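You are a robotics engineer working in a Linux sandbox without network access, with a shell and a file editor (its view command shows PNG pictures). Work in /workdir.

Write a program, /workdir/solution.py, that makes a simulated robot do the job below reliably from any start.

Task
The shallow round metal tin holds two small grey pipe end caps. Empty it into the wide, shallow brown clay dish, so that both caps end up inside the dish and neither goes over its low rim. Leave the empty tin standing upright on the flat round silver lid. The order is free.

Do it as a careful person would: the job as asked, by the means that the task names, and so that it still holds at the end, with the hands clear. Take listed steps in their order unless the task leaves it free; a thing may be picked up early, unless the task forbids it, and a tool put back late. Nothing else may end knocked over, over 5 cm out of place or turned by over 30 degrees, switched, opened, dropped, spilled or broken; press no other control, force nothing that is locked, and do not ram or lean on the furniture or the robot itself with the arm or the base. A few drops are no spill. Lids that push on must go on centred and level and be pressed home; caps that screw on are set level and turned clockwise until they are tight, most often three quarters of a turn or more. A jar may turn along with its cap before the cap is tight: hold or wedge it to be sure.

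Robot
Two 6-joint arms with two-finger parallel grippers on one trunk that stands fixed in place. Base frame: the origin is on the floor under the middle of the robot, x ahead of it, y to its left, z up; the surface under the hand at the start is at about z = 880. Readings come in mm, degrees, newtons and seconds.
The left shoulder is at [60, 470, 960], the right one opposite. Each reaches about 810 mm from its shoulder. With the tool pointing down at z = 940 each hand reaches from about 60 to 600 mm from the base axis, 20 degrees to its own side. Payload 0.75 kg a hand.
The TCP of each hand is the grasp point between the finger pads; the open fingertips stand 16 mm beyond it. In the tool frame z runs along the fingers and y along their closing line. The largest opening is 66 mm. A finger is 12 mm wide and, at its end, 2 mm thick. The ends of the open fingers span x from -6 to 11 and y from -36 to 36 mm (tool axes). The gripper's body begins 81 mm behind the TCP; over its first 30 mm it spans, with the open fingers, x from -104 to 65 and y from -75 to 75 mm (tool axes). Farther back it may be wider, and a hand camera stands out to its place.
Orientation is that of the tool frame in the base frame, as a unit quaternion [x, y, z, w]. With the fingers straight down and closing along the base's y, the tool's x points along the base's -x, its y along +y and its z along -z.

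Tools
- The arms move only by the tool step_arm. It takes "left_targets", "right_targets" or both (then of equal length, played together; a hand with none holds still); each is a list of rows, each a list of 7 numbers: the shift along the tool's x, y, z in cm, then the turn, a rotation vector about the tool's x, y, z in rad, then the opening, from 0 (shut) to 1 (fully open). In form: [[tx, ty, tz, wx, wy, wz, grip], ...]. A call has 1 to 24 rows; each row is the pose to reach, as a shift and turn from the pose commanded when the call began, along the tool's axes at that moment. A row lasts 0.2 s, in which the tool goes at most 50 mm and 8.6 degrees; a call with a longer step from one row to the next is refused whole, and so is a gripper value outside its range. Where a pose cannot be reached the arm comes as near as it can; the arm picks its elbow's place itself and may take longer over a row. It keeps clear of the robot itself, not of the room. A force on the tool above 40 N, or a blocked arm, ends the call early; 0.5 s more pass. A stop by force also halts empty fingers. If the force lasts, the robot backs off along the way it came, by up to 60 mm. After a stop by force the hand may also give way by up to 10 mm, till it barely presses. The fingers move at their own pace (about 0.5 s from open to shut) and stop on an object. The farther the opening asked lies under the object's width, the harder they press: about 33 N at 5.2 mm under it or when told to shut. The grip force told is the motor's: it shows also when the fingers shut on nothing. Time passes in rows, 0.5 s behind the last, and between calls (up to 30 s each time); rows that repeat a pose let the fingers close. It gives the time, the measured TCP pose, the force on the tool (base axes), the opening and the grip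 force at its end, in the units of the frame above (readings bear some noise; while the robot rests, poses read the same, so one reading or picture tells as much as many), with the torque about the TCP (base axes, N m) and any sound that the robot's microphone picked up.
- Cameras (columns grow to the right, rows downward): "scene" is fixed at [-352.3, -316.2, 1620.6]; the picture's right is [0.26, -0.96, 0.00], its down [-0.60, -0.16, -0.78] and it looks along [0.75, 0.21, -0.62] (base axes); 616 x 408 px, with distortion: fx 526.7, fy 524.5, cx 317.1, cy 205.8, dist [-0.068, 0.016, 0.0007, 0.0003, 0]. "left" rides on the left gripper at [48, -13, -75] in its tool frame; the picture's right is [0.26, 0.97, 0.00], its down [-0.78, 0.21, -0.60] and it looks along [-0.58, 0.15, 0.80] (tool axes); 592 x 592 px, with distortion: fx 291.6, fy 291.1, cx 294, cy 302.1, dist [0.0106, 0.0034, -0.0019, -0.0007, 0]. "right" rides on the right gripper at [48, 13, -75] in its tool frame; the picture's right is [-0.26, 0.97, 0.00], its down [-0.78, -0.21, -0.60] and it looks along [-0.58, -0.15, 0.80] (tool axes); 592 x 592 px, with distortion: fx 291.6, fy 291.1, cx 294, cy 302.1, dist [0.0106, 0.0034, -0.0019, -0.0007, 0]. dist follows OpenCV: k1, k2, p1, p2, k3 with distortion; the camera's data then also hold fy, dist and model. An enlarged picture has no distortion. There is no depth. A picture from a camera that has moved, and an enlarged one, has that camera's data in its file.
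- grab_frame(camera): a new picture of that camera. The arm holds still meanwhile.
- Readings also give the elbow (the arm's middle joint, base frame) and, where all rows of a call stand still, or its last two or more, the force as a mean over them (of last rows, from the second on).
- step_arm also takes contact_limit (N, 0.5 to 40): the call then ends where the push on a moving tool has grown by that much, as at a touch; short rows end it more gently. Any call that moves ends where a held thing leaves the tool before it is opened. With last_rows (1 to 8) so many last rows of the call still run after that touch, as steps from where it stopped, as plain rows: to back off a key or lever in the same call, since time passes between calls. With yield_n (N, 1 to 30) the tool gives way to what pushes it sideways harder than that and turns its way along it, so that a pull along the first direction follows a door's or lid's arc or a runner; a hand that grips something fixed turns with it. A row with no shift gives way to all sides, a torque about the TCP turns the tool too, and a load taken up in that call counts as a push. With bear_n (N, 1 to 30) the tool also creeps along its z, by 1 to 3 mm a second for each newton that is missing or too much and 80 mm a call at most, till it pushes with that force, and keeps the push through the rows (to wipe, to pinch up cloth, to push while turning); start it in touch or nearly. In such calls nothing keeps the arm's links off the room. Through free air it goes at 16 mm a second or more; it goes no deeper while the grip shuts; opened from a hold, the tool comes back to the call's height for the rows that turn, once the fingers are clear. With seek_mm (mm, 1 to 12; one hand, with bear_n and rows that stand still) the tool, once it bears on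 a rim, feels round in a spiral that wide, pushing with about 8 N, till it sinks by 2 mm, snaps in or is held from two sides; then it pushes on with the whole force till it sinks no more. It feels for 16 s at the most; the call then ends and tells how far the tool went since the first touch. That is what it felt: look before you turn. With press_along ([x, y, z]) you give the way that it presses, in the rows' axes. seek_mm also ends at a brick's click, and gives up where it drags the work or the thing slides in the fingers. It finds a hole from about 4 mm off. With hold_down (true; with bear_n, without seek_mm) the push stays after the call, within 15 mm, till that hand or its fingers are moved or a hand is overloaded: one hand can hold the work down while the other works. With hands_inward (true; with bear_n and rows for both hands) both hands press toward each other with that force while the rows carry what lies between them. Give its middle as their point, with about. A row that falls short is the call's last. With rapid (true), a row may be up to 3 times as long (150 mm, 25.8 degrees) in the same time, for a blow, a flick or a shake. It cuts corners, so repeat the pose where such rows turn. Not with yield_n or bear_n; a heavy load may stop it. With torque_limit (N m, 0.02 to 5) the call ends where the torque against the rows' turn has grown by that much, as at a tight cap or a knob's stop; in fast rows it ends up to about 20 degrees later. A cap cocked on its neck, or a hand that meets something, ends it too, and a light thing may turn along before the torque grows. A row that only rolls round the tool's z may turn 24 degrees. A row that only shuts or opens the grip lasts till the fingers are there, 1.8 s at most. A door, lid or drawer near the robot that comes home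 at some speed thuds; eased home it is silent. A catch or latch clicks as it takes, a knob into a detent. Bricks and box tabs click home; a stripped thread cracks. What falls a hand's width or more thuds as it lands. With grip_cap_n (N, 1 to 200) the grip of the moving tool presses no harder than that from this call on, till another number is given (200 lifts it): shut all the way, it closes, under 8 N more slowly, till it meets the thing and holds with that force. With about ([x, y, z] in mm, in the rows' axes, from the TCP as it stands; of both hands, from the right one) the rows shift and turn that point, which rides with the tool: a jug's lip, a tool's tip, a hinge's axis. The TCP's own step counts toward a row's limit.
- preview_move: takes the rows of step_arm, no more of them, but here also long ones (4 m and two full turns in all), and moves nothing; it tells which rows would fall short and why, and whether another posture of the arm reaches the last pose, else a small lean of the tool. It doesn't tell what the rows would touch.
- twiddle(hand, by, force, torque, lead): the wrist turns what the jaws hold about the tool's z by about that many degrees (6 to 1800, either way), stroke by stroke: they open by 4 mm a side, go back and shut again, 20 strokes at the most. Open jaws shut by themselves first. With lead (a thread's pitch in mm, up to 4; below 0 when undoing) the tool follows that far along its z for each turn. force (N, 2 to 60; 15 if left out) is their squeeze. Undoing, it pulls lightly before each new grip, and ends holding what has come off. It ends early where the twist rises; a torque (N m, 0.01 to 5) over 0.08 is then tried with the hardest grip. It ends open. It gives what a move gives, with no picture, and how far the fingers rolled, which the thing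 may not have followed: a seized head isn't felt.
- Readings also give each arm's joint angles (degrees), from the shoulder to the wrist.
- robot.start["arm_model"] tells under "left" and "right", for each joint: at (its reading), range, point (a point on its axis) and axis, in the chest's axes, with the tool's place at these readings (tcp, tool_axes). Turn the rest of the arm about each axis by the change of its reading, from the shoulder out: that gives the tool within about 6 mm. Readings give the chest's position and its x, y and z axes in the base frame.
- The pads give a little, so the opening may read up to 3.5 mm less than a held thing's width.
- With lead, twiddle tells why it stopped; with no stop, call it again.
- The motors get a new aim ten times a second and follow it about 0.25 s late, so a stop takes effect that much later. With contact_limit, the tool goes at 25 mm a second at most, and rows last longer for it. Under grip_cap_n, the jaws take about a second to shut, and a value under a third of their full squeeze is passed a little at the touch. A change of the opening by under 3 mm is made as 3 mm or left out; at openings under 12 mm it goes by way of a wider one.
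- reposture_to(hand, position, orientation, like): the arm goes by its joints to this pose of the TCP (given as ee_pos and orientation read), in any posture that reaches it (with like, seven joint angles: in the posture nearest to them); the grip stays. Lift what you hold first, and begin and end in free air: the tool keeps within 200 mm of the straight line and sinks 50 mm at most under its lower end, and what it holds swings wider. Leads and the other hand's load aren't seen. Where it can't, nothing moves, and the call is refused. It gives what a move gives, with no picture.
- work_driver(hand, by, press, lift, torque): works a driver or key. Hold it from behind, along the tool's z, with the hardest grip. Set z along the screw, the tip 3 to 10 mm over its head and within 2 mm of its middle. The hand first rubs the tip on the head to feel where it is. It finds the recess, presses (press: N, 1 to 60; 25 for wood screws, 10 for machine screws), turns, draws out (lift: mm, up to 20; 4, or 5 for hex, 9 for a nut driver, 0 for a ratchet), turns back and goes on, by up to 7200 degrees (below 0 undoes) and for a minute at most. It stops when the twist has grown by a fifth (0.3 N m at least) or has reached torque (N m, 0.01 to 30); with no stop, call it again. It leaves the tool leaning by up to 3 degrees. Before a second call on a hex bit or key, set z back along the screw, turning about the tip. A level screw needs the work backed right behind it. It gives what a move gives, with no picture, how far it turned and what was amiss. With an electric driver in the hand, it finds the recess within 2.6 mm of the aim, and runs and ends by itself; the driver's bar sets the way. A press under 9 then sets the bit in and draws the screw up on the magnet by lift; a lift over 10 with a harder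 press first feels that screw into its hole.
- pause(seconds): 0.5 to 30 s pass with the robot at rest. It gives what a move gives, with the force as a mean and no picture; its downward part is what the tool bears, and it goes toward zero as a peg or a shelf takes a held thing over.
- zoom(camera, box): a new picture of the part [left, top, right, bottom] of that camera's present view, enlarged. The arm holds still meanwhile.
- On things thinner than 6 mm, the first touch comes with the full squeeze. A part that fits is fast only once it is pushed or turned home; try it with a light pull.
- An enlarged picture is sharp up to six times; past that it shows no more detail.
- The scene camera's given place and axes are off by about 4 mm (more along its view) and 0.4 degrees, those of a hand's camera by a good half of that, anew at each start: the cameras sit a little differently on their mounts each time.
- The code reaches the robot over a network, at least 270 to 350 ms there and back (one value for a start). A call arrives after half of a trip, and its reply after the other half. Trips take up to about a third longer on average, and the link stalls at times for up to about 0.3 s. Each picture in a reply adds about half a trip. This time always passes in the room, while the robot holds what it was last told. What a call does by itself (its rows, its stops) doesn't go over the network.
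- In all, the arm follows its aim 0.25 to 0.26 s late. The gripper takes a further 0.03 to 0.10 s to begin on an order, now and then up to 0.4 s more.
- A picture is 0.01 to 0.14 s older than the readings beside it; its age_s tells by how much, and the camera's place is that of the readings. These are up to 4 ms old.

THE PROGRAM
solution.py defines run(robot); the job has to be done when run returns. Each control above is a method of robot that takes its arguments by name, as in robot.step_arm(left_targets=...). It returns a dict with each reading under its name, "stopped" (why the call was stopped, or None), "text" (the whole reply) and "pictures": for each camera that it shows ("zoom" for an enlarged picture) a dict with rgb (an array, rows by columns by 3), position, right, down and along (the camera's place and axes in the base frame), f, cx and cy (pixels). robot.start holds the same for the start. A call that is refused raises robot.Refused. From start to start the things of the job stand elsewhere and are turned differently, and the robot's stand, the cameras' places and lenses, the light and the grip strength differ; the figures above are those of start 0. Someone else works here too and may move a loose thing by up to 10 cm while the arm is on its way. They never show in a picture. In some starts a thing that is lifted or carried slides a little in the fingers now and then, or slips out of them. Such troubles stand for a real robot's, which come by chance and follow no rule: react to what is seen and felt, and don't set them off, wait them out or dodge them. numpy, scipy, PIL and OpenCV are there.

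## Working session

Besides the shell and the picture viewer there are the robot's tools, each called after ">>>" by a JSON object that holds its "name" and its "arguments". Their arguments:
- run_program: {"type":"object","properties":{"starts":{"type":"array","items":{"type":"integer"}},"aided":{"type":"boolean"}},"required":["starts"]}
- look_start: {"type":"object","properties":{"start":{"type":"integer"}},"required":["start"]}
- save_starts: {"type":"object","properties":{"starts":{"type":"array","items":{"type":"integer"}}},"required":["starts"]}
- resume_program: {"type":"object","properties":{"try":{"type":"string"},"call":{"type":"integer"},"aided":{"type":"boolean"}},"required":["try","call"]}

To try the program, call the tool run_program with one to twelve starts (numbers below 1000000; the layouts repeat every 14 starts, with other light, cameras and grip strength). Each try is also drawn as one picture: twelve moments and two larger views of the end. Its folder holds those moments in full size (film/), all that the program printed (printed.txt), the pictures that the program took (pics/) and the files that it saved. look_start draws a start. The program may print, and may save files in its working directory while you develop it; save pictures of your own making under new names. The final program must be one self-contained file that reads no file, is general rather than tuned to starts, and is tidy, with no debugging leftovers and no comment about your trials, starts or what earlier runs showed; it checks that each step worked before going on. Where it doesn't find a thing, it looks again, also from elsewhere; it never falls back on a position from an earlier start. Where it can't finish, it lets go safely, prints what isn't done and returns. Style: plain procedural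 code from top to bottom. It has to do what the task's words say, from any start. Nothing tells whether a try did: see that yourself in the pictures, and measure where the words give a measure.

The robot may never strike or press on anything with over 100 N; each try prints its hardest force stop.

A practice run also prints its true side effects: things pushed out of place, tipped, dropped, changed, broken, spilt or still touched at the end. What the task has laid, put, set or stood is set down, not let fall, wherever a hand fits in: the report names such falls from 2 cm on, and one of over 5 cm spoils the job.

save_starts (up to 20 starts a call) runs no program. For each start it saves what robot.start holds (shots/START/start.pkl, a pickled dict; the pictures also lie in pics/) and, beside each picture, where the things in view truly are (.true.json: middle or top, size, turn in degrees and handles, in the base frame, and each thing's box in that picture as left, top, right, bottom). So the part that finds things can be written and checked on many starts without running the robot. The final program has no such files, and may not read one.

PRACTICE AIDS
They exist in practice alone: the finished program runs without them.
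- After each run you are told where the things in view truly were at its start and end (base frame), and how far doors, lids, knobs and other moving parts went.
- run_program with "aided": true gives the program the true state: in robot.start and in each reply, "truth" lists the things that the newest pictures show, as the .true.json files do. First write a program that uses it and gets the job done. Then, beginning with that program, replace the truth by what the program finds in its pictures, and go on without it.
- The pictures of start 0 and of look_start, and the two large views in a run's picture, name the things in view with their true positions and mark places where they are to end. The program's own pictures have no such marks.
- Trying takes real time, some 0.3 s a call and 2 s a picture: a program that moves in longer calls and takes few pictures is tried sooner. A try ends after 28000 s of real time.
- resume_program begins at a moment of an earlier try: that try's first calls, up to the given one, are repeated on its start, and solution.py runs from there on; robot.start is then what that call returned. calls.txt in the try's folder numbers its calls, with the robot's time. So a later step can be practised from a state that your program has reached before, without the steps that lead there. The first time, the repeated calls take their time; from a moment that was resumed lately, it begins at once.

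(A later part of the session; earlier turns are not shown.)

>>> {"name": "run_program", "arguments": {"starts": [76,77,78,79,80,81,82,83,84,85,86,87]}}

```text
start 76: the program ran to its end; ended at 123 s after 59 calls; force stops 0; side effects: none; picture: runs/032_start76/film.png
truly, at the start (base frame, mm): pipe end cap middle [339.0, -200.0, 893.0], turned -92.0 degrees; clay dish middle [410.0, -360.0, 898.0], turned -90.0 degrees; pipe end cap middle [337.0, -240.0, 893.0], turned -92.0 degrees; pad tin middle [338.0, -220.0, 895.0], turned -92.0 degrees; tin lid middle [375.0, -116.0, 882.0], turned -90.0 degrees; tap spout middle [582.0, 519.0, 976.0], turned to -40.0 degrees (shut -60.0, open 60.0); forty millimetre deck screw middle [316.0, -393.0, 883.0], turned -20.0 degrees; forty millimetre deck screw middle [268.0, -411.0, 883.0], turned -60.0 degrees; motor oil can middle [405.0, -565.0, 1047.0], turned -94.0 degrees; forty millimetre deck screw middle [262.0, -135.0, 883.0], turned -72.0 degrees; forty millimetre deck screw middle [305.0, -130.0, 883.0], turned -5.0 degrees; rusty nipple middle [509.0, -254.0, 894.0], turned -102.0 degrees; tap lever middle [676.0, 422.0, 998.0], turned to -0.0 degrees (shut 0.0, open 30.0); pole clamp middle [503.0, -105.0, 1059.0], turned -90.0 degrees; coffee maker stop button middle [621.0, -280.0, 1112.0], slid to -0.0 (shut 0.0, open 4.0); brew button middle [623.0, -240.0, 1112.0], slid to -0.0 (shut 0.0, open 4.0)
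truly, at the end (base frame, mm): clay dish middle [410.0, -360.0, 898.0], turned -90.0 degrees; pipe end cap middle [366.0, -377.0, 895.0], turned -113.0 degrees; pad tin middle [375.0, -114.0, 899.0], turned -58.0 degrees; tap spout middle [582.0, 519.0, 976.0], turned to -40.0 degrees (shut -60.0, open 60.0); forty millimetre deck screw middle [262.0, -135.0, 883.0], turned -72.0 degrees; forty millimetre deck screw middle [305.0, -130.0, 883.0], turned -5.0 degrees; forty millimetre deck screw middle [316.0, -393.0, 883.0], turned -20.0 degrees; pole clamp middle [503.0, -105.0, 1059.0], turned -90.0 degrees; duct tape middle [286.0, -57.0, 905.0], turned -90.0 degrees; rusty nipple middle [509.0, -254.0, 894.0], turned -102.0 degrees; tap lever middle [676.0, 422.0, 998.0], turned to -0.0 degrees (shut 0.0, open 30.0); corroded flat bar middle [571.0, -240.0, 912.0], turned -102.0 degrees; brew button middle [623.0, -240.0, 1112.0], slid to -0.0 (shut 0.0, open 4.0); old pipe middle [564.0, -238.0, 892.0], turned -89.0 degrees; motor oil can middle [405.0, -565.0, 1047.0], turned -94.0 degrees; corroded pipe middle [591.0, -245.0, 891.0], turned -89.0 degrees
truly, parts that move: tap spout turns from -60 (shut) to 60 (open) degrees: -40 at the start, -40 to -40 on the way, -40 at the end; tap lever turns from 0 (shut) to 30 (open) degrees: -0 at the start, -0 to -0 on the way, -0 at the end; coffee maker stop button slides from 0 (shut) to 4 (open) mm: -0 at the start, -0 to -0 on the way, -0 at the end; brew button slides from 0 (shut) to 4 (open) mm: -0 at the start, -0 to -0 on the way, -0 at the end
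Not done: 1 of the caps are not in the dish.

start 77: the program ran to its end; ended at 112 s after 55 calls; force stops 0; side effects: none; picture: runs/032_start77/film.png
truly, at the start (base frame, mm): pipe end cap middle [460.0, -150.0, 893.0], turned -90.0 degrees; clay dish middle [460.0, -310.0, 898.0], turned -90.0 degrees; pipe end cap middle [460.0, -190.0, 893.0], turned -90.0 degrees; pad tin middle [460.0, -170.0, 895.0], turned -90.0 degrees; tin lid middle [448.0, -40.0, 882.0], turned -91.0 degrees; forty millimetre deck screw middle [366.0, -343.0, 883.0], turned -20.0 degrees; forty millimetre deck screw middle [318.0, -361.0, 883.0], turned -60.0 degrees; tap spout middle [632.0, 569.0, 976.0], turned to -40.0 degrees (shut -60.0, open 60.0); motor oil can middle [455.0, -515.0, 1047.0], turned -94.0 degrees; forty millimetre deck screw middle [312.0, -85.0, 883.0], turned -72.0 degrees; forty millimetre deck screw middle [355.0, -80.0, 883.0], turned -5.0 degrees; pole clamp middle [553.0, -55.0, 1059.0], turned -90.0 degrees; duct tape middle [336.0, -7.0, 905.0], turned -90.0 degrees; rusty nipple middle [559.0, -204.0, 894.0], turned -102.0 degrees; tap lever middle [726.0, 472.0, 998.0], turned to -0.0 degrees (shut 0.0, open 30.0); coffee maker stop button middle [671.0, -230.0, 1112.0], slid to -0.0 (shut 0.0, open 4.0)
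truly, at the end (base frame, mm): pipe end cap middle [444.0, -355.0, 895.0], turned -141.0 degrees; clay dish middle [460.0, -310.0, 898.0], turned -90.0 degrees; pipe end cap middle [410.0, -310.0, 893.0], turned 147.0 degrees; pad tin middle [449.0, -38.0, 899.0], turned -38.0 degrees; forty millimetre deck screw middle [312.0, -85.0, 883.0], turned -72.0 degrees; forty millimetre deck screw middle [355.0, -80.0, 883.0], turned -5.0 degrees; forty millimetre deck screw middle [366.0, -343.0, 883.0], turned -20.0 degrees; forty millimetre deck screw middle [318.0, -361.0, 883.0], turned -60.0 degrees; duct tape middle [336.0, -7.0, 905.0], turned -90.0 degrees; tap spout middle [632.0, 569.0, 976.0], turned to -40.0 degrees (shut -60.0, open 60.0); pole clamp middle [553.0, -55.0, 1059.0], turned -90.0 degrees; rusty nipple middle [559.0, -204.0, 894.0], turned -102.0 degrees; motor oil can middle [455.0, -515.0, 1047.0], turned -94.0 degrees; corroded flat bar middle [621.0, -190.0, 912.0], turned -102.0 degrees; tap lever middle [726.0, 472.0, 998.0], turned to -0.0 degrees (shut 0.0, open 30.0); old pipe middle [614.0, -188.0, 892.0], turned -89.0 degrees
truly, parts that move: tap spout turns from -60 (shut) to 60 (open) degrees: -40 at the start, -40 to -40 on the way, -40 at the end; tap lever turns from 0 (shut) to 30 (open) degrees: -0 at the start, -0 to -0 on the way, -0 at the end; coffee maker stop button slides from 0 (shut) to 4 (open) mm: -0 at the start, -0 to -0 on the way, -0 at the end; brew button slides from 0 (shut) to 4 (open) mm: -0 at the start, -0 to -0 on the way, -0 at the end; coffee pad drawer slides from 0 (shut) to 95 (open) mm: 0 at the start, 0 to 0 on the way, 0 at the end

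start 78: the program ran to its end; ended at 228 s after 115 calls; force stops 0; side effects: none; picture: runs/032_start78/film.png
truly, at the start (base frame, mm): pipe end cap middle [460.0, -150.0, 893.0], turned -90.0 degrees; clay dish middle [460.0, -310.0, 898.0], turned -90.0 degrees; pipe end cap middle [460.0, -190.0, 893.0], turned -90.0 degrees; pad tin middle [460.0, -170.0, 895.0], turned -90.0 degrees; tin lid middle [441.0, -9.0, 882.0], turned -179.0 degrees; motor oil can middle [455.0, -515.0, 1047.0], turned -94.0 degrees; forty millimetre deck screw middle [318.0, -361.0, 883.0], turned -60.0 degrees; forty millimetre deck screw middle [366.0, -343.0, 883.0], turned -20.0 degrees; coffee maker stop button middle [671.0, -230.0, 1112.0], slid to -0.0 (shut 0.0, open 4.0); forty millimetre deck screw middle [312.0, -85.0, 883.0], turned -72.0 degrees; forty millimetre deck screw middle [355.0, -80.0, 883.0], turned -5.0 degrees; brew button middle [673.0, -190.0, 1112.0], slid to -0.0 (shut 0.0, open 4.0); pole clamp middle [553.0, -55.0, 1059.0], turned -90.0 degrees; tap spout middle [632.0, 569.0, 976.0], turned to -40.0 degrees (shut -60.0, open 60.0); rusty nipple middle [559.0, -204.0, 894.0], turned -102.0 degrees; duct tape middle [336.0, -7.0, 905.0], turned -90.0 degrees
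truly, at the end (base frame, mm): pipe end cap middle [412.0, -328.0, 895.0], turned 116.0 degrees; clay dish middle [460.0, -310.0, 898.0], turned -90.0 degrees; pipe end cap middle [421.0, -298.0, 893.0], turned 50.0 degrees; pad tin middle [441.0, -10.0, 899.0], turned -14.0 degrees; forty millimetre deck screw middle [312.0, -85.0, 883.0], turned -72.0 degrees; forty millimetre deck screw middle [355.0, -80.0, 883.0], turned -5.0 degrees; forty millimetre deck screw middle [366.0, -343.0, 883.0], turned -20.0 degrees; forty millimetre deck screw middle [318.0, -361.0, 883.0], turned -60.0 degrees; duct tape middle [336.0, -7.0, 905.0], turned -90.0 degrees; pole clamp middle [553.0, -55.0, 1059.0], turned -90.0 degrees; rusty nipple middle [559.0, -204.0, 894.0], turned -102.0 degrees; motor oil can middle [455.0, -515.0, 1047.0], turned -94.0 degrees; corroded flat bar middle [621.0, -190.0, 912.0], turned -102.0 degrees; old pipe middle [614.0, -188.0, 892.0], turned -89.0 degrees; coffee maker stop button middle [671.0, -230.0, 1112.0], slid to -0.0 (shut 0.0, open 4.0); brew button middle [673.0, -190.0, 1112.0], slid to -0.0 (shut 0.0, open 4.0)
truly, parts that move: coffee maker stop button slides from 0 (shut) to 4 (open) mm: -0 at the start, -0 to -0 on the way, -0 at the end; brew button slides from 0 (shut) to 4 (open) mm: -0 at the start, -0 to -0 on the way, -0 at the end; tap spout turns from -60 (shut) to 60 (open) degrees: -40 at the start, -40 to -40 on the way, -40 at the end

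start 79: the program ran to its end; ended at 125 s after 63 calls; force stops 0; side effects: none; picture: runs/032_start79/film.png
truly, at the start (base frame, mm): pipe end cap middle [482.0, -142.0, 893.0], turned -79.0 degrees; clay dish middle [510.0, -310.0, 898.0], turned -90.0 degrees; pipe end cap middle [490.0, -182.0, 893.0], turned -79.0 degrees; pad tin middle [486.0, -162.0, 895.0], turned -79.0 degrees; tin lid middle [494.0, -37.0, 882.0], turned 172.0 degrees; forty millimetre deck screw middle [368.0, -361.0, 883.0], turned -60.0 degrees; forty millimetre deck screw middle [416.0, -343.0, 883.0], turned -20.0 degrees; motor oil can middle [505.0, -515.0, 1047.0], turned -94.0 degrees; forty millimetre deck screw middle [362.0, -85.0, 883.0], turned -72.0 degrees; forty millimetre deck screw middle [405.0, -80.0, 883.0], turned -5.0 degrees; duct tape middle [386.0, -7.0, 905.0], turned -90.0 degrees; pole clamp middle [603.0, -55.0, 1059.0], turned -90.0 degrees; rusty nipple middle [609.0, -204.0, 894.0], turned -102.0 degrees; tap spout middle [682.0, 569.0, 976.0], turned to -40.0 degrees (shut -60.0, open 60.0); coffee maker stop button middle [721.0, -230.0, 1112.0], slid to -0.0 (shut 0.0, open 4.0)
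truly, at the end (base frame, mm): pipe end cap middle [468.0, -331.0, 895.0], turned 98.0 degrees; clay dish middle [510.0, -310.0, 898.0], turned -90.0 degrees; pipe end cap middle [471.0, -309.0, 893.0], turned 51.0 degrees; pad tin middle [491.0, -33.0, 899.0], turned -35.0 degrees; forty millimetre deck screw middle [362.0, -85.0, 883.0], turned -72.0 degrees; forty millimetre deck screw middle [368.0, -361.0, 883.0], turned -60.0 degrees; forty millimetre deck screw middle [405.0, -80.0, 883.0], turned -5.0 degrees; forty millimetre deck screw middle [416.0, -343.0, 883.0], turned -20.0 degrees; duct tape middle [386.0, -7.0, 905.0], turned -90.0 degrees; pole clamp middle [603.0, -55.0, 1059.0], turned -90.0 degrees; rusty nipple middle [609.0, -204.0, 894.0], turned -102.0 degrees; motor oil can middle [505.0, -515.0, 1047.0], turned -94.0 degrees; corroded flat bar middle [671.0, -190.0, 912.0], turned -102.0 degrees; old pipe middle [664.0, -188.0, 892.0], turned -89.0 degrees; drip emitter middle [546.0, 69.0, 890.0], turned -90.0 degrees; coffee maker stop button middle [721.0, -230.0, 1112.0], slid to -0.0 (shut 0.0, open 4.0)
truly, parts that move: tap spout turns from -60 (shut) to 60 (open) degrees: -40 at the start, -40 to -40 on the way, -40 at the end; coffee maker stop button slides from 0 (shut) to 4 (open) mm: -0 at the start, -0 to -0 on the way, -0 at the end; brew button slides from 0 (shut) to 4 (open) mm: -0 at the start, -0 to -0 on the way, -0 at the end; coffee pad drawer slides from 0 (shut) to 95 (open) mm: 0 at the start, 0 to 0 on the way, 0 at the end

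start 80: the program ran to its end; ended at 158 s after 79 calls; force stops 0; side effects: none; picture: runs/032_start80/film.png
truly, at the start (base frame, mm): pipe end cap middle [460.0, -150.0, 893.0], turned -90.0 degrees; clay dish middle [460.0, -310.0, 898.0], turned -90.0 degrees; pipe end cap middle [460.0, -190.0, 893.0], turned -90.0 degrees; pad tin middle [460.0, -170.0, 895.0], turned -90.0 degrees; tin lid middle [452.0, -45.0, 882.0], turned -179.0 degrees; forty millimetre deck screw middle [318.0, -361.0, 883.0], turned -60.0 degrees; forty millimetre deck screw middle [312.0, -85.0, 883.0], turned -72.0 degrees; forty millimetre deck screw middle [366.0, -343.0, 883.0], turned -20.0 degrees; forty millimetre deck screw middle [355.0, -80.0, 883.0], turned -5.0 degrees; duct tape middle [336.0, -7.0, 905.0], turned -90.0 degrees; pole clamp middle [553.0, -55.0, 1059.0], turned -90.0 degrees; motor oil can middle [455.0, -515.0, 1047.0], turned -94.0 degrees; tap spout middle [632.0, 569.0, 976.0], turned to -40.0 degrees (shut -60.0, open 60.0); rusty nipple middle [559.0, -204.0, 894.0], turned -102.0 degrees; coffee maker stop button middle [671.0, -230.0, 1112.0], slid to -0.0 (shut 0.0, open 4.0); brew button middle [673.0, -190.0, 1112.0], slid to -0.0 (shut 0.0, open 4.0)
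truly, at the end (base frame, mm): pipe end cap middle [428.0, -323.0, 893.0], turned 98.0 degrees; clay dish middle [460.0, -310.0, 898.0], turned -90.0 degrees; pipe end cap middle [428.0, -268.0, 895.0], turned -71.0 degrees; pad tin middle [457.0, -45.0, 899.0], turned -10.0 degrees; forty millimetre deck screw middle [312.0, -85.0, 883.0], turned -72.0 degrees; forty millimetre deck screw middle [355.0, -80.0, 883.0], turned -5.0 degrees; forty millimetre deck screw middle [366.0, -343.0, 883.0], turned -20.0 degrees; forty millimetre deck screw middle [318.0, -361.0, 883.0], turned -60.0 degrees; duct tape middle [336.0, -7.0, 905.0], turned -90.0 degrees; pole clamp middle [553.0, -55.0, 1059.0], turned -90.0 degrees; rusty nipple middle [559.0, -204.0, 894.0], turned -102.0 degrees; motor oil can middle [455.0, -515.0, 1047.0], turned -94.0 degrees; corroded flat bar middle [621.0, -190.0, 912.0], turned -102.0 degrees; old pipe middle [614.0, -188.0, 892.0], turned -89.0 degrees; coffee maker stop button middle [671.0, -230.0, 1112.0], slid to -0.0 (shut 0.0, open 4.0); brew button middle [673.0, -190.0, 1112.0], slid to -0.0 (shut 0.0, open 4.0)
truly, parts that move: tap spout turns from -60 (shut) to 60 (open) degrees: -40 at the start, -40 to -40 on the way, -40 at the end; coffee maker stop button slides from 0 (shut) to 4 (open) mm: -0 at the start, -0 to -0 on the way, -0 at the end; brew button slides from 0 (shut) to 4 (open) mm: -0 at the start, -0 to -0 on the way, -0 at the end
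Setback: the arm stopped in row 6 (right hand): the held thing left the tool; the commanded pose is now the measured one

start 81: the program ran to its end; ended at 118 s after 59 calls; force stops 0; side effects: none; picture: runs/032_start81/film.png
truly, at the start (base frame, mm): pipe end cap middle [460.0, -200.0, 893.0], turned -90.0 degrees; clay dish middle [460.0, -360.0, 898.0], turned -90.0 degrees; pipe end cap middle [460.0, -240.0, 893.0], turned -90.0 degrees; pad tin middle [460.0, -220.0, 895.0], turned -90.0 degrees; tin lid middle [448.0, -68.0, 882.0], turned -93.0 degrees; motor oil can middle [455.0, -565.0, 1047.0], turned -94.0 degrees; forty millimetre deck screw middle [318.0, -411.0, 883.0], turned -60.0 degrees; forty millimetre deck screw middle [366.0, -393.0, 883.0], turned -20.0 degrees; tap spout middle [632.0, 519.0, 976.0], turned to -40.0 degrees (shut -60.0, open 60.0); forty millimetre deck screw middle [312.0, -135.0, 883.0], turned -72.0 degrees; coffee maker stop button middle [671.0, -280.0, 1112.0], slid to -0.0 (shut 0.0, open 4.0); forty millimetre deck screw middle [355.0, -130.0, 883.0], turned -5.0 degrees; brew button middle [673.0, -240.0, 1112.0], slid to -0.0 (shut 0.0, open 4.0); pole clamp middle [553.0, -105.0, 1059.0], turned -90.0 degrees; rusty nipple middle [559.0, -254.0, 894.0], turned -102.0 degrees
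truly, at the end (base frame, mm): pipe end cap middle [430.0, -372.0, 893.0], turned -8.0 degrees; clay dish middle [460.0, -360.0, 898.0], turned -90.0 degrees; pipe end cap middle [423.0, -341.0, 893.0], turned 90.0 degrees; pad tin middle [448.0, -63.0, 899.0], turned -32.0 degrees; forty millimetre deck screw middle [312.0, -135.0, 883.0], turned -72.0 degrees; forty millimetre deck screw middle [366.0, -393.0, 883.0], turned -20.0 degrees; forty millimetre deck screw middle [318.0, -411.0, 883.0], turned -60.0 degrees; duct tape middle [336.0, -57.0, 905.0], turned -90.0 degrees; pole clamp middle [553.0, -105.0, 1059.0], turned -90.0 degrees; rusty nipple middle [559.0, -254.0, 894.0], turned -102.0 degrees; motor oil can middle [455.0, -565.0, 1047.0], turned -94.0 degrees; corroded flat bar middle [621.0, -240.0, 912.0], turned -102.0 degrees; old pipe middle [614.0, -238.0, 892.0], turned -89.0 degrees; brew button middle [673.0, -240.0, 1112.0], slid to -0.0 (shut 0.0, open 4.0); tap spout middle [632.0, 519.0, 976.0], turned to -40.0 degrees (shut -60.0, open 60.0); corroded pipe middle [641.0, -245.0, 891.0], turned -89.0 degrees
truly, parts that move: tap spout turns from -60 (shut) to 60 (open) degrees: -40 at the start, -40 to -40 on the way, -40 at the end; coffee maker stop button slides from 0 (shut) to 4 (open) mm: -0 at the start, -0 to -0 on the way, -0 at the end; brew button slides from 0 (shut) to 4 (open) mm: -0 at the start, -0 to -0 on the way, -0 at the end; coffee pad drawer slides from 0 (shut) to 95 (open) mm: 0 at the start, 0 to 0 on the way, 0 at the end

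start 82: the program ran to its end; ended at 113 s after 57 calls; force stops 0; side effects: none; picture: runs/032_start82/film.png
truly, at the start (base frame, mm): pipe end cap middle [460.0, -150.0, 893.0], turned -90.0 degrees; clay dish middle [460.0, -310.0, 898.0], turned -90.0 degrees; pipe end cap middle [460.0, -190.0, 893.0], turned -90.0 degrees; pad tin middle [460.0, -170.0, 895.0], turned -90.0 degrees; tin lid middle [440.0, -37.0, 882.0], turned 86.0 degrees; forty millimetre deck screw middle [366.0, -343.0, 883.0], turned -20.0 degrees; forty millimetre deck screw middle [318.0, -361.0, 883.0], turned -60.0 degrees; motor oil can middle [455.0, -515.0, 1047.0], turned -94.0 degrees; tap spout middle [632.0, 569.0, 976.0], turned to -40.0 degrees (shut -60.0, open 60.0); rusty nipple middle [559.0, -204.0, 894.0], turned -102.0 degrees; coffee maker stop button middle [671.0, -230.0, 1112.0], slid to -0.0 (shut 0.0, open 4.0); black hose middle [638.0, -346.0, 913.0]; tap lever middle [726.0, 472.0, 998.0], turned to -0.0 degrees (shut 0.0, open 30.0); sprinkler base middle [640.0, -393.0, 931.0], turned -90.0 degrees; brew button middle [673.0, -190.0, 1112.0], slid to -0.0 (shut 0.0, open 4.0); pole clamp middle [553.0, -55.0, 1059.0], turned -90.0 degrees
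truly, at the end (base frame, mm): pipe end cap middle [478.0, -352.0, 895.0], turned 180.0 degrees; clay dish middle [460.0, -310.0, 898.0], turned -90.0 degrees; pipe end cap middle [426.0, -296.0, 893.0], turned 74.0 degrees; pad tin middle [440.0, -38.0, 899.0], turned -30.0 degrees; forty millimetre deck screw middle [312.0, -85.0, 883.0], turned -72.0 degrees; forty millimetre deck screw middle [366.0, -343.0, 883.0], turned -20.0 degrees; forty millimetre deck screw middle [318.0, -361.0, 883.0], turned -60.0 degrees; duct tape middle [336.0, -7.0, 905.0], turned -90.0 degrees; tap spout middle [632.0, 569.0, 976.0], turned to -40.0 degrees (shut -60.0, open 60.0); pole clamp middle [553.0, -55.0, 1059.0], turned -90.0 degrees; rusty nipple middle [559.0, -204.0, 894.0], turned -102.0 degrees; tap lever middle [726.0, 472.0, 998.0], turned to -0.0 degrees (shut 0.0, open 30.0); motor oil can middle [455.0, -515.0, 1047.0], turned -94.0 degrees; corroded flat bar middle [621.0, -190.0, 912.0], turned -102.0 degrees; old pipe middle [614.0, -188.0, 892.0], turned -89.0 degrees; brew button middle [673.0, -190.0, 1112.0], slid to -0.0 (shut 0.0, open 4.0)
truly, parts that move: tap spout turns from -60 (shut) to 60 (open) degrees: -40 at the start, -40 to -40 on the way, -40 at the end; coffee maker stop button slides from 0 (shut) to 4 (open) mm: -0 at the start, -0 to -0 on the way, -0 at the end; tap lever turns from 0 (shut) to 30 (open) degrees: -0 at the start, -0 to -0 on the way, -0 at the end; brew button slides from 0 (shut) to 4 (open) mm: -0 at the start, -0 to -0 on the way, -0 at the end

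start 83: the program ran to its end; ended at 120 s after 61 calls; force stops 0; side effects: none; picture: runs/032_start83/film.png
truly, at the start (base frame, mm): pipe end cap middle [460.0, -150.0, 893.0], turned -90.0 degrees; clay dish middle [460.0, -310.0, 898.0], turned -90.0 degrees; pipe end cap middle [460.0, -190.0, 893.0], turned -90.0 degrees; pad tin middle [460.0, -170.0, 895.0], turned -90.0 degrees; tin lid middle [441.0, -42.0, 882.0], turned 87.0 degrees; duct tape middle [336.0, -7.0, 905.0], turned -90.0 degrees; forty millimetre deck screw middle [312.0, -85.0, 883.0], turned -72.0 degrees; forty millimetre deck screw middle [318.0, -361.0, 883.0], turned -60.0 degrees; forty millimetre deck screw middle [355.0, -80.0, 883.0], turned -5.0 degrees; motor oil can middle [455.0, -515.0, 1047.0], turned -94.0 degrees; forty millimetre deck screw middle [366.0, -343.0, 883.0], turned -20.0 degrees; pole clamp middle [553.0, -55.0, 1059.0], turned -90.0 degrees; drip emitter middle [496.0, 69.0, 890.0], turned -90.0 degrees; rusty nipple middle [559.0, -204.0, 894.0], turned -102.0 degrees; coffee maker stop button middle [671.0, -230.0, 1112.0], slid to -0.0 (shut 0.0, open 4.0); brew button middle [673.0, -190.0, 1112.0], slid to -0.0 (shut 0.0, open 4.0)
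truly, at the end (base frame, mm): pipe end cap middle [419.0, -339.0, 895.0], turned -54.0 degrees; clay dish middle [460.0, -310.0, 898.0], turned -90.0 degrees; pipe end cap middle [427.0, -305.0, 893.0], turned 33.0 degrees; pad tin middle [440.0, -39.0, 899.0], turned -30.0 degrees; tin lid middle [441.0, -42.0, 882.0], turned 87.0 degrees; forty millimetre deck screw middle [312.0, -85.0, 883.0], turned -72.0 degrees; forty millimetre deck screw middle [355.0, -80.0, 883.0], turned -5.0 degrees; forty millimetre deck screw middle [366.0, -343.0, 883.0], turned -20.0 degrees; forty millimetre deck screw middle [318.0, -361.0, 883.0], turned -60.0 degrees; duct tape middle [336.0, -7.0, 905.0], turned -90.0 degrees; pole clamp middle [553.0, -55.0, 1059.0], turned -90.0 degrees; rusty nipple middle [559.0, -204.0, 894.0], turned -102.0 degrees; motor oil can middle [455.0, -515.0, 1047.0], turned -94.0 degrees; corroded flat bar middle [621.0, -190.0, 912.0], turned -102.0 degrees; old pipe middle [614.0, -188.0, 892.0], turned -89.0 degrees; brew button middle [673.0, -190.0, 1112.0], slid to -0.0 (shut 0.0, open 4.0)
truly, parts that move: coffee maker stop button slides from 0 (shut) to 4 (open) mm: -0 at the start, -0 to -0 on the way, -0 at the end; brew button slides from 0 (shut) to 4 (open) mm: -0 at the start, -0 to -0 on the way, -0 at the end

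start 84: the program ran to its end; ended at 118 s after 61 calls; force stops 0; side effects: none; picture: runs/032_start84/film.png
truly, at the start (base frame, mm): pipe end cap middle [367.0, -139.0, 893.0], turned -95.0 degrees; clay dish middle [410.0, -310.0, 898.0], turned -90.0 degrees; pipe end cap middle [363.0, -179.0, 893.0], turned -95.0 degrees; pad tin middle [365.0, -159.0, 895.0], turned -95.0 degrees; tin lid middle [375.0, -66.0, 882.0], turned -90.0 degrees; motor oil can middle [405.0, -515.0, 1047.0], turned -94.0 degrees; forty millimetre deck screw middle [268.0, -361.0, 883.0], turned -60.0 degrees; forty millimetre deck screw middle [316.0, -343.0, 883.0], turned -20.0 degrees; tap spout middle [582.0, 569.0, 976.0], turned to -40.0 degrees (shut -60.0, open 60.0); coffee maker stop button middle [621.0, -230.0, 1112.0], slid to -0.0 (shut 0.0, open 4.0); forty millimetre deck screw middle [262.0, -85.0, 883.0], turned -72.0 degrees; forty millimetre deck screw middle [305.0, -80.0, 883.0], turned -5.0 degrees; pole clamp middle [503.0, -55.0, 1059.0], turned -90.0 degrees; rusty nipple middle [509.0, -204.0, 894.0], turned -102.0 degrees; brew button middle [623.0, -190.0, 1112.0], slid to -0.0 (shut 0.0, open 4.0); black hose middle [588.0, -346.0, 913.0]
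truly, at the end (base frame, mm): pipe end cap middle [381.0, -353.0, 896.0], turned -39.0 degrees; clay dish middle [410.0, -310.0, 898.0], turned -90.0 degrees; pipe end cap middle [371.0, -304.0, 893.0], turned 45.0 degrees; pad tin middle [372.0, -63.0, 899.0], turned -65.0 degrees; forty millimetre deck screw middle [262.0, -85.0, 883.0], turned -72.0 degrees; forty millimetre deck screw middle [305.0, -80.0, 883.0], turned -5.0 degrees; forty millimetre deck screw middle [316.0, -343.0, 883.0], turned -20.0 degrees; forty millimetre deck screw middle [268.0, -361.0, 883.0], turned -60.0 degrees; pole clamp middle [503.0, -55.0, 1059.0], turned -90.0 degrees; duct tape middle [286.0, -7.0, 905.0], turned -90.0 degrees; rusty nipple middle [509.0, -204.0, 894.0], turned -102.0 degrees; corroded flat bar middle [571.0, -190.0, 912.0], turned -102.0 degrees; coffee maker stop button middle [621.0, -230.0, 1112.0], slid to -0.0 (shut 0.0, open 4.0); old pipe middle [564.0, -188.0, 892.0], turned -89.0 degrees; brew button middle [623.0, -190.0, 1112.0], slid to -0.0 (shut 0.0, open 4.0); motor oil can middle [405.0, -515.0, 1047.0], turned -94.0 degrees
truly, parts that move: tap spout turns from -60 (shut) to 60 (open) degrees: -40 at the start, -40 to -40 on the way, -40 at the end; coffee maker stop button slides from 0 (shut) to 4 (open) mm: -0 at the start, -0 to -0 on the way, -0 at the end; brew button slides from 0 (shut) to 4 (open) mm: -0 at the start, -0 to -0 on the way, -0 at the end

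start 85: the program ran to its end; ended at 215 s after 98 calls; force stops 0; side effects: none; picture: runs/032_start85/film.png
truly, at the start (base frame, mm): pipe end cap middle [560.0, -150.0, 893.0], turned -90.0 degrees; clay dish middle [560.0, -310.0, 898.0], turned -90.0 degrees; pipe end cap middle [560.0, -190.0, 893.0], turned -90.0 degrees; pad tin middle [560.0, -170.0, 895.0], turned -90.0 degrees; tin lid middle [544.0, -63.0, 882.0], turned -1.0 degrees; motor oil can middle [555.0, -515.0, 1047.0], turned -94.0 degrees; forty millimetre deck screw middle [418.0, -361.0, 883.0], turned -60.0 degrees; forty millimetre deck screw middle [466.0, -343.0, 883.0], turned -20.0 degrees; tap spout middle [732.0, 569.0, 976.0], turned to -40.0 degrees (shut -60.0, open 60.0); sprinkler base middle [740.0, -393.0, 931.0], turned -90.0 degrees; black hose middle [738.0, -346.0, 913.0]; rusty nipple middle [659.0, -204.0, 894.0], turned -102.0 degrees; coffee maker stop button middle [771.0, -230.0, 1112.0], slid to -0.0 (shut 0.0, open 4.0); dirty clay cup middle [450.0, -780.0, 916.0], turned -90.0 degrees; brew button middle [773.0, -190.0, 1112.0], slid to -0.0 (shut 0.0, open 4.0); corroded flat bar middle [721.0, -190.0, 912.0], turned -102.0 degrees
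truly, at the end (base frame, mm): pipe end cap middle [522.0, -318.0, 893.0], turned 56.0 degrees; clay dish middle [560.0, -310.0, 898.0], turned -90.0 degrees; pipe end cap middle [511.0, -295.0, 893.0], turned 88.0 degrees; pad tin middle [540.0, -63.0, 899.0], turned -61.0 degrees; forty millimetre deck screw middle [412.0, -85.0, 883.0], turned -72.0 degrees; forty millimetre deck screw middle [418.0, -361.0, 883.0], turned -60.0 degrees; forty millimetre deck screw middle [455.0, -80.0, 883.0], turned -5.0 degrees; forty millimetre deck screw middle [466.0, -343.0, 883.0], turned -20.0 degrees; duct tape middle [436.0, -7.0, 905.0], turned -90.0 degrees; tap spout middle [732.0, 569.0, 976.0], turned to -40.0 degrees (shut -60.0, open 60.0); pole clamp middle [653.0, -55.0, 1059.0], turned -90.0 degrees; rusty nipple middle [659.0, -204.0, 894.0], turned -102.0 degrees; motor oil can middle [555.0, -515.0, 1047.0], turned -94.0 degrees; tap lever middle [826.0, 472.0, 998.0], turned to -0.0 degrees (shut 0.0, open 30.0); drip emitter middle [596.0, 69.0, 890.0], turned -90.0 degrees; corroded flat bar middle [721.0, -190.0, 912.0], turned -102.0 degrees
truly, parts that move: tap spout turns from -60 (shut) to 60 (open) degrees: -40 at the start, -40 to -40 on the way, -40 at the end; coffee maker stop button slides from 0 (shut) to 4 (open) mm: -0 at the start, -0 to -0 on the way, -0 at the end; brew button slides from 0 (shut) to 4 (open) mm: -0 at the start, -0 to -0 on the way, -0 at the end; tap lever turns from 0 (shut) to 30 (open) degrees: -0 at the start, -0 to -0 on the way, -0 at the end
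Setback: there is no way to reach it
Setback: there is no way to reach it

start 86: the program ran to its end; ended at 243 s after 121 calls; force stops 2, the hardest at 40 N; side effects: none; picture: runs/032_start86/film.png
truly, at the start (base frame, mm): pipe end cap middle [560.0, -150.0, 893.0], turned -90.0 degrees; clay dish middle [560.0, -310.0, 898.0], turned -90.0 degrees; pipe end cap middle [560.0, -190.0, 893.0], turned -90.0 degrees; pad tin middle [560.0, -170.0, 895.0], turned -90.0 degrees; tin lid middle [543.0, -66.0, 882.0], turned -8.0 degrees; forty millimetre deck screw middle [418.0, -361.0, 883.0], turned -60.0 degrees; forty millimetre deck screw middle [466.0, -343.0, 883.0], turned -20.0 degrees; duct tape middle [436.0, -7.0, 905.0], turned -90.0 degrees; motor oil can middle [555.0, -515.0, 1047.0], turned -94.0 degrees; pole clamp middle [653.0, -55.0, 1059.0], turned -90.0 degrees
truly, at the end (base frame, mm): pipe end cap middle [530.0, -329.0, 893.0], turned 59.0 degrees; clay dish middle [560.0, -310.0, 898.0], turned -90.0 degrees; pipe end cap middle [525.0, -300.0, 893.0], turned 44.0 degrees; pad tin middle [543.0, -62.0, 899.0], turned -94.0 degrees; forty millimetre deck screw middle [418.0, -361.0, 883.0], turned -60.0 degrees; forty millimetre deck screw middle [455.0, -80.0, 883.0], turned -5.0 degrees; forty millimetre deck screw middle [466.0, -343.0, 883.0], turned -20.0 degrees; duct tape middle [436.0, -7.0, 905.0], turned -90.0 degrees; pole clamp middle [653.0, -55.0, 1059.0], turned -90.0 degrees; motor oil can middle [555.0, -515.0, 1047.0], turned -94.0 degrees; rusty nipple middle [659.0, -204.0, 894.0], turned -102.0 degrees
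truly, parts that move: brew button slides from 0 (shut) to 4 (open) mm: -0 at the start, -0 to -0 on the way, -0 at the end; coffee maker stop button slides from 0 (shut) to 4 (open) mm: -0 at the start, -0 to -0 on the way, -0 at the end; coffee pad drawer slides from 0 (shut) to 95 (open) mm: 0 at the start, 0 to 0 on the way, 0 at the end
Setback: the arm stopped in row 13 (right hand): the force on the tool passed its limit at 40 N (the readings are from after the stop); the commanded pose is now the measured one
Setback: the arm stopped in row 3 (right hand): the force on the tool passed its limit at 40 N (the readings are from after the stop); the commanded pose is now the measured one
Setback: a place is out of reach
Setback: a place is out of reach

start 87: the program ran to its end; ended at 119 s after 58 calls; force stops 0; side effects: none; picture: runs/032_start87/film.png
truly, at the start (base frame, mm): pipe end cap middle [480.0, -142.0, 893.0], turned -98.0 degrees; clay dish middle [510.0, -310.0, 898.0], turned -90.0 degrees; pipe end cap middle [474.0, -182.0, 893.0], turned -98.0 degrees; pad tin middle [477.0, -162.0, 895.0], turned -98.0 degrees; tin lid middle [475.0, -66.0, 882.0], turned -90.0 degrees; forty millimetre deck screw middle [368.0, -361.0, 883.0], turned -60.0 degrees; forty millimetre deck screw middle [416.0, -343.0, 883.0], turned -20.0 degrees; motor oil can middle [505.0, -515.0, 1047.0], turned -94.0 degrees; tap spout middle [682.0, 569.0, 976.0], turned to -40.0 degrees (shut -60.0, open 60.0); rusty nipple middle [609.0, -204.0, 894.0], turned -102.0 degrees; black hose middle [688.0, -346.0, 913.0]; tap lever middle [776.0, 472.0, 998.0], turned to -0.0 degrees (shut 0.0, open 30.0); sprinkler base middle [690.0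, -393.0, 931.0], turned -90.0 degrees; coffee maker stop button middle [721.0, -230.0, 1112.0], slid to -0.0 (shut 0.0, open 4.0); duct tape middle [386.0, -7.0, 905.0], turned -90.0 degrees; pole clamp middle [603.0, -55.0, 1059.0], turned -90.0 degrees
truly, at the end (base frame, mm): pipe end cap middle [500.0, -310.0, 896.0], turned -48.0 degrees; clay dish middle [510.0, -310.0, 898.0], turned -90.0 degrees; pipe end cap middle [479.0, -320.0, 895.0], turned -4.0 degrees; pad tin middle [477.0, -62.0, 899.0], turned -71.0 degrees; forty millimetre deck screw middle [362.0, -85.0, 883.0], turned -72.0 degrees; forty millimetre deck screw middle [405.0, -80.0, 883.0], turned -5.0 degrees; forty millimetre deck screw middle [368.0, -361.0, 883.0], turned -60.0 degrees; forty millimetre deck screw middle [416.0, -343.0, 883.0], turned -20.0 degrees; duct tape middle [386.0, -7.0, 905.0], turned -90.0 degrees; tap spout middle [682.0, 569.0, 976.0], turned to -40.0 degrees (shut -60.0, open 60.0); pole clamp middle [603.0, -55.0, 1059.0], turned -90.0 degrees; rusty nipple middle [609.0, -204.0, 894.0], turned -102.0 degrees; motor oil can middle [505.0, -515.0, 1047.0], turned -94.0 degrees; tap lever middle [776.0, 472.0, 998.0], turned to -0.0 degrees (shut 0.0, open 30.0); corroded flat bar middle [671.0, -190.0, 912.0], turned -102.0 degrees; old pipe middle [664.0, -188.0, 892.0], turned -89.0 degrees
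truly, parts that move: tap spout turns from -60 (shut) to 60 (open) degrees: -40 at the start, -40 to -40 on the way, -40 at the end; tap lever turns from 0 (shut) to 30 (open) degrees: -0 at the start, -0 to -0 on the way, -0 at the end; coffee maker stop button slides from 0 (shut) to 4 (open) mm: -0 at the start, -0 to -0 on the way, -0 at the end; brew button slides from 0 (shut) to 4 (open) mm: -0 at the start, -0 to -0 on the way, -0 at the end
```

```bash
cd /workdir; cat dev/v5.py; ls runs/032_start76/pics | grep png | tr '\n' ' '; echo; cut -c1-110 runs/032_start76/calls.txt | sed -n 10,40p
```

```text
import sys, cv2, numpy as np
scale, cols = float(sys.argv[1]), int(sys.argv[2]); ims = []
for a in sys.argv[3:]:
    run, ids = a.split(':')
    for i in ids.split(','):
        import glob
        f = glob.glob(f'/workdir/runs/{run}/pics/{int(i):03d}_*.png')[0]
        im = cv2.imread(f); im = cv2.resize(im, None, fx=scale, fy=scale, interpolation=cv2.INTER_AREA); cv2.putText(im, f'{run[-2:]}:{i}', (3, 14), 0, 0.5, (0, 255, 255), 1); ims.append(im)
h = max(i.shape[0] for i in ims); w = max(i.shape[1] for i in ims)
W = np.zeros((h * ((len(ims) + cols - 1) // cols), w * cols, 3), np.uint8)
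for k, i in enumerate(ims): W[(k // cols) * h:(k // cols) * h + i.shape[0], (k % cols) * w:(k % cols) * w + i.shape[1]] = i
cv2.imwrite('/tmp/v.png', W)
000_left.png 000_right.png 000_scene.png 001_zoom.png 002_zoom.png 003_zoom.png 004_zoom.png 007_right.png 011_right.png 014_right.png 016_right.png 028_right.png 029_zoom.png 034_right.png 035_zoom.png 044_right.png 045_zoom.png 049_right.png 050_zoom.png 054_right.png 055_zoom.png 067_right.png 068_zoom.png 071_right.png 073_right.png 074_zoom.png 077_right.png 
10 24.2 s step_arm
11 24.6 s grab_frame
12 27.5 s step_arm
13 27.9 s grab_frame
14 30.8 s step_arm
15 32.0 s step_arm
16 33.3 s step_arm
17 34.6 s step_arm
18 35.9 s step_arm
19 37.1 s step_arm
20 43.6 s step_arm
21 45.6 s step_arm
22 46.0 s grab_frame
23 47.1 s zoom
24 50.3 s step_arm
25 55.4 s step_arm
26 55.7 s grab_frame
27 56.9 s zoom
28 61.7 s step_arm
29 65.7 s step_arm
30 67.7 s pause
31 72.0 s step_arm
32 73.4 s step_arm
33 73.7 s grab_frame
34 74.7 s zoom
35 82.1 s step_arm
36 83.1 s step_arm
37 83.4 s grab_frame
38 84.4 s zoom
39 88.2 s step_arm
40 89.8 s step_arm
```

View /workdir/runs/032_start86/film.png

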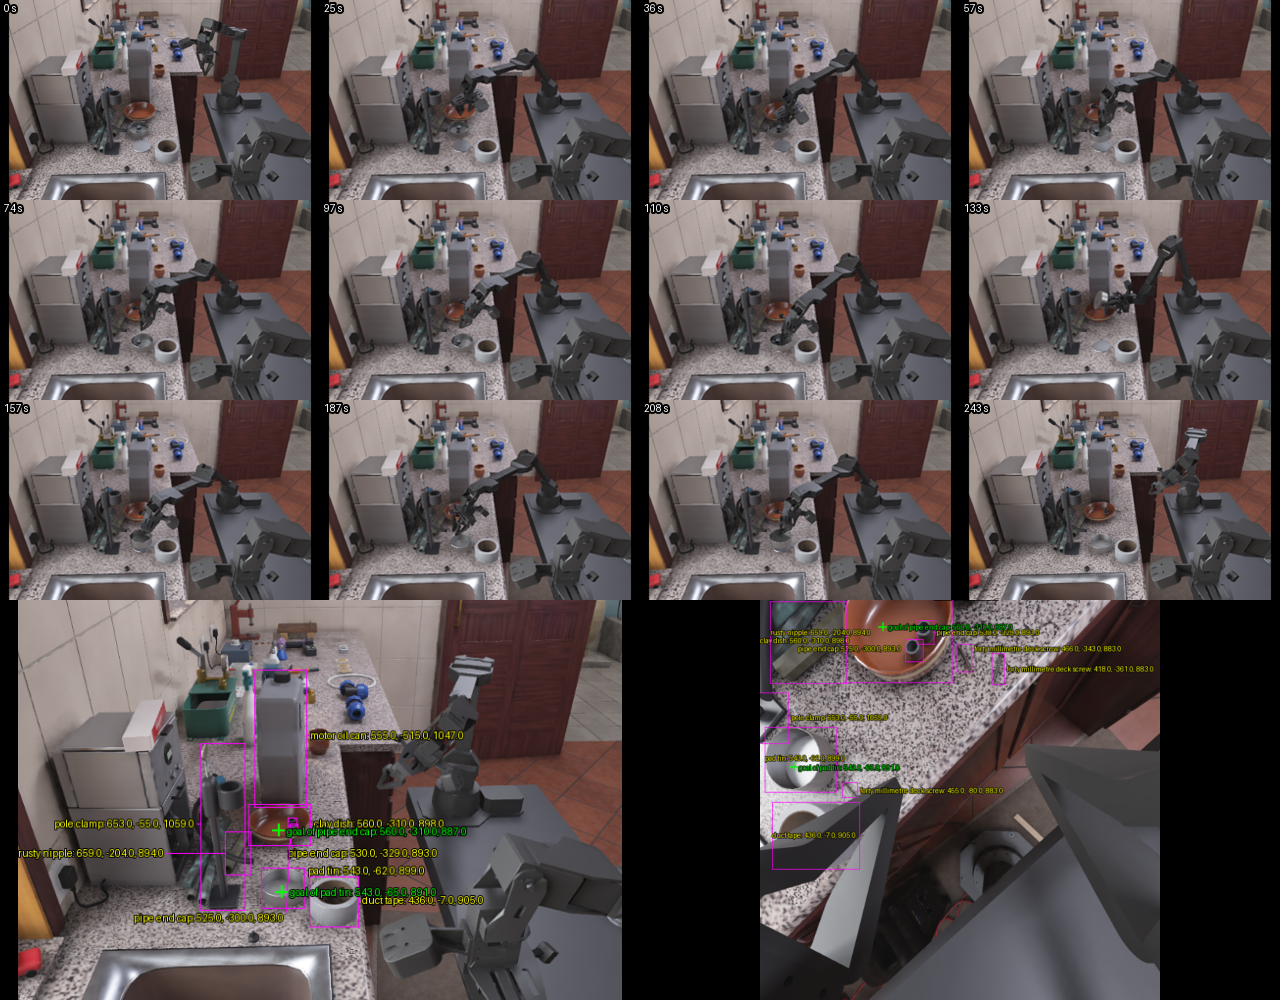

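```bash
cd /workdir && python3 dev/v5.py 0.6 4 032_start76:16,28,34,44,71,29,35,45; cat dev/main.py dev/harness.py > solution.py
```

```text
(no output)
```

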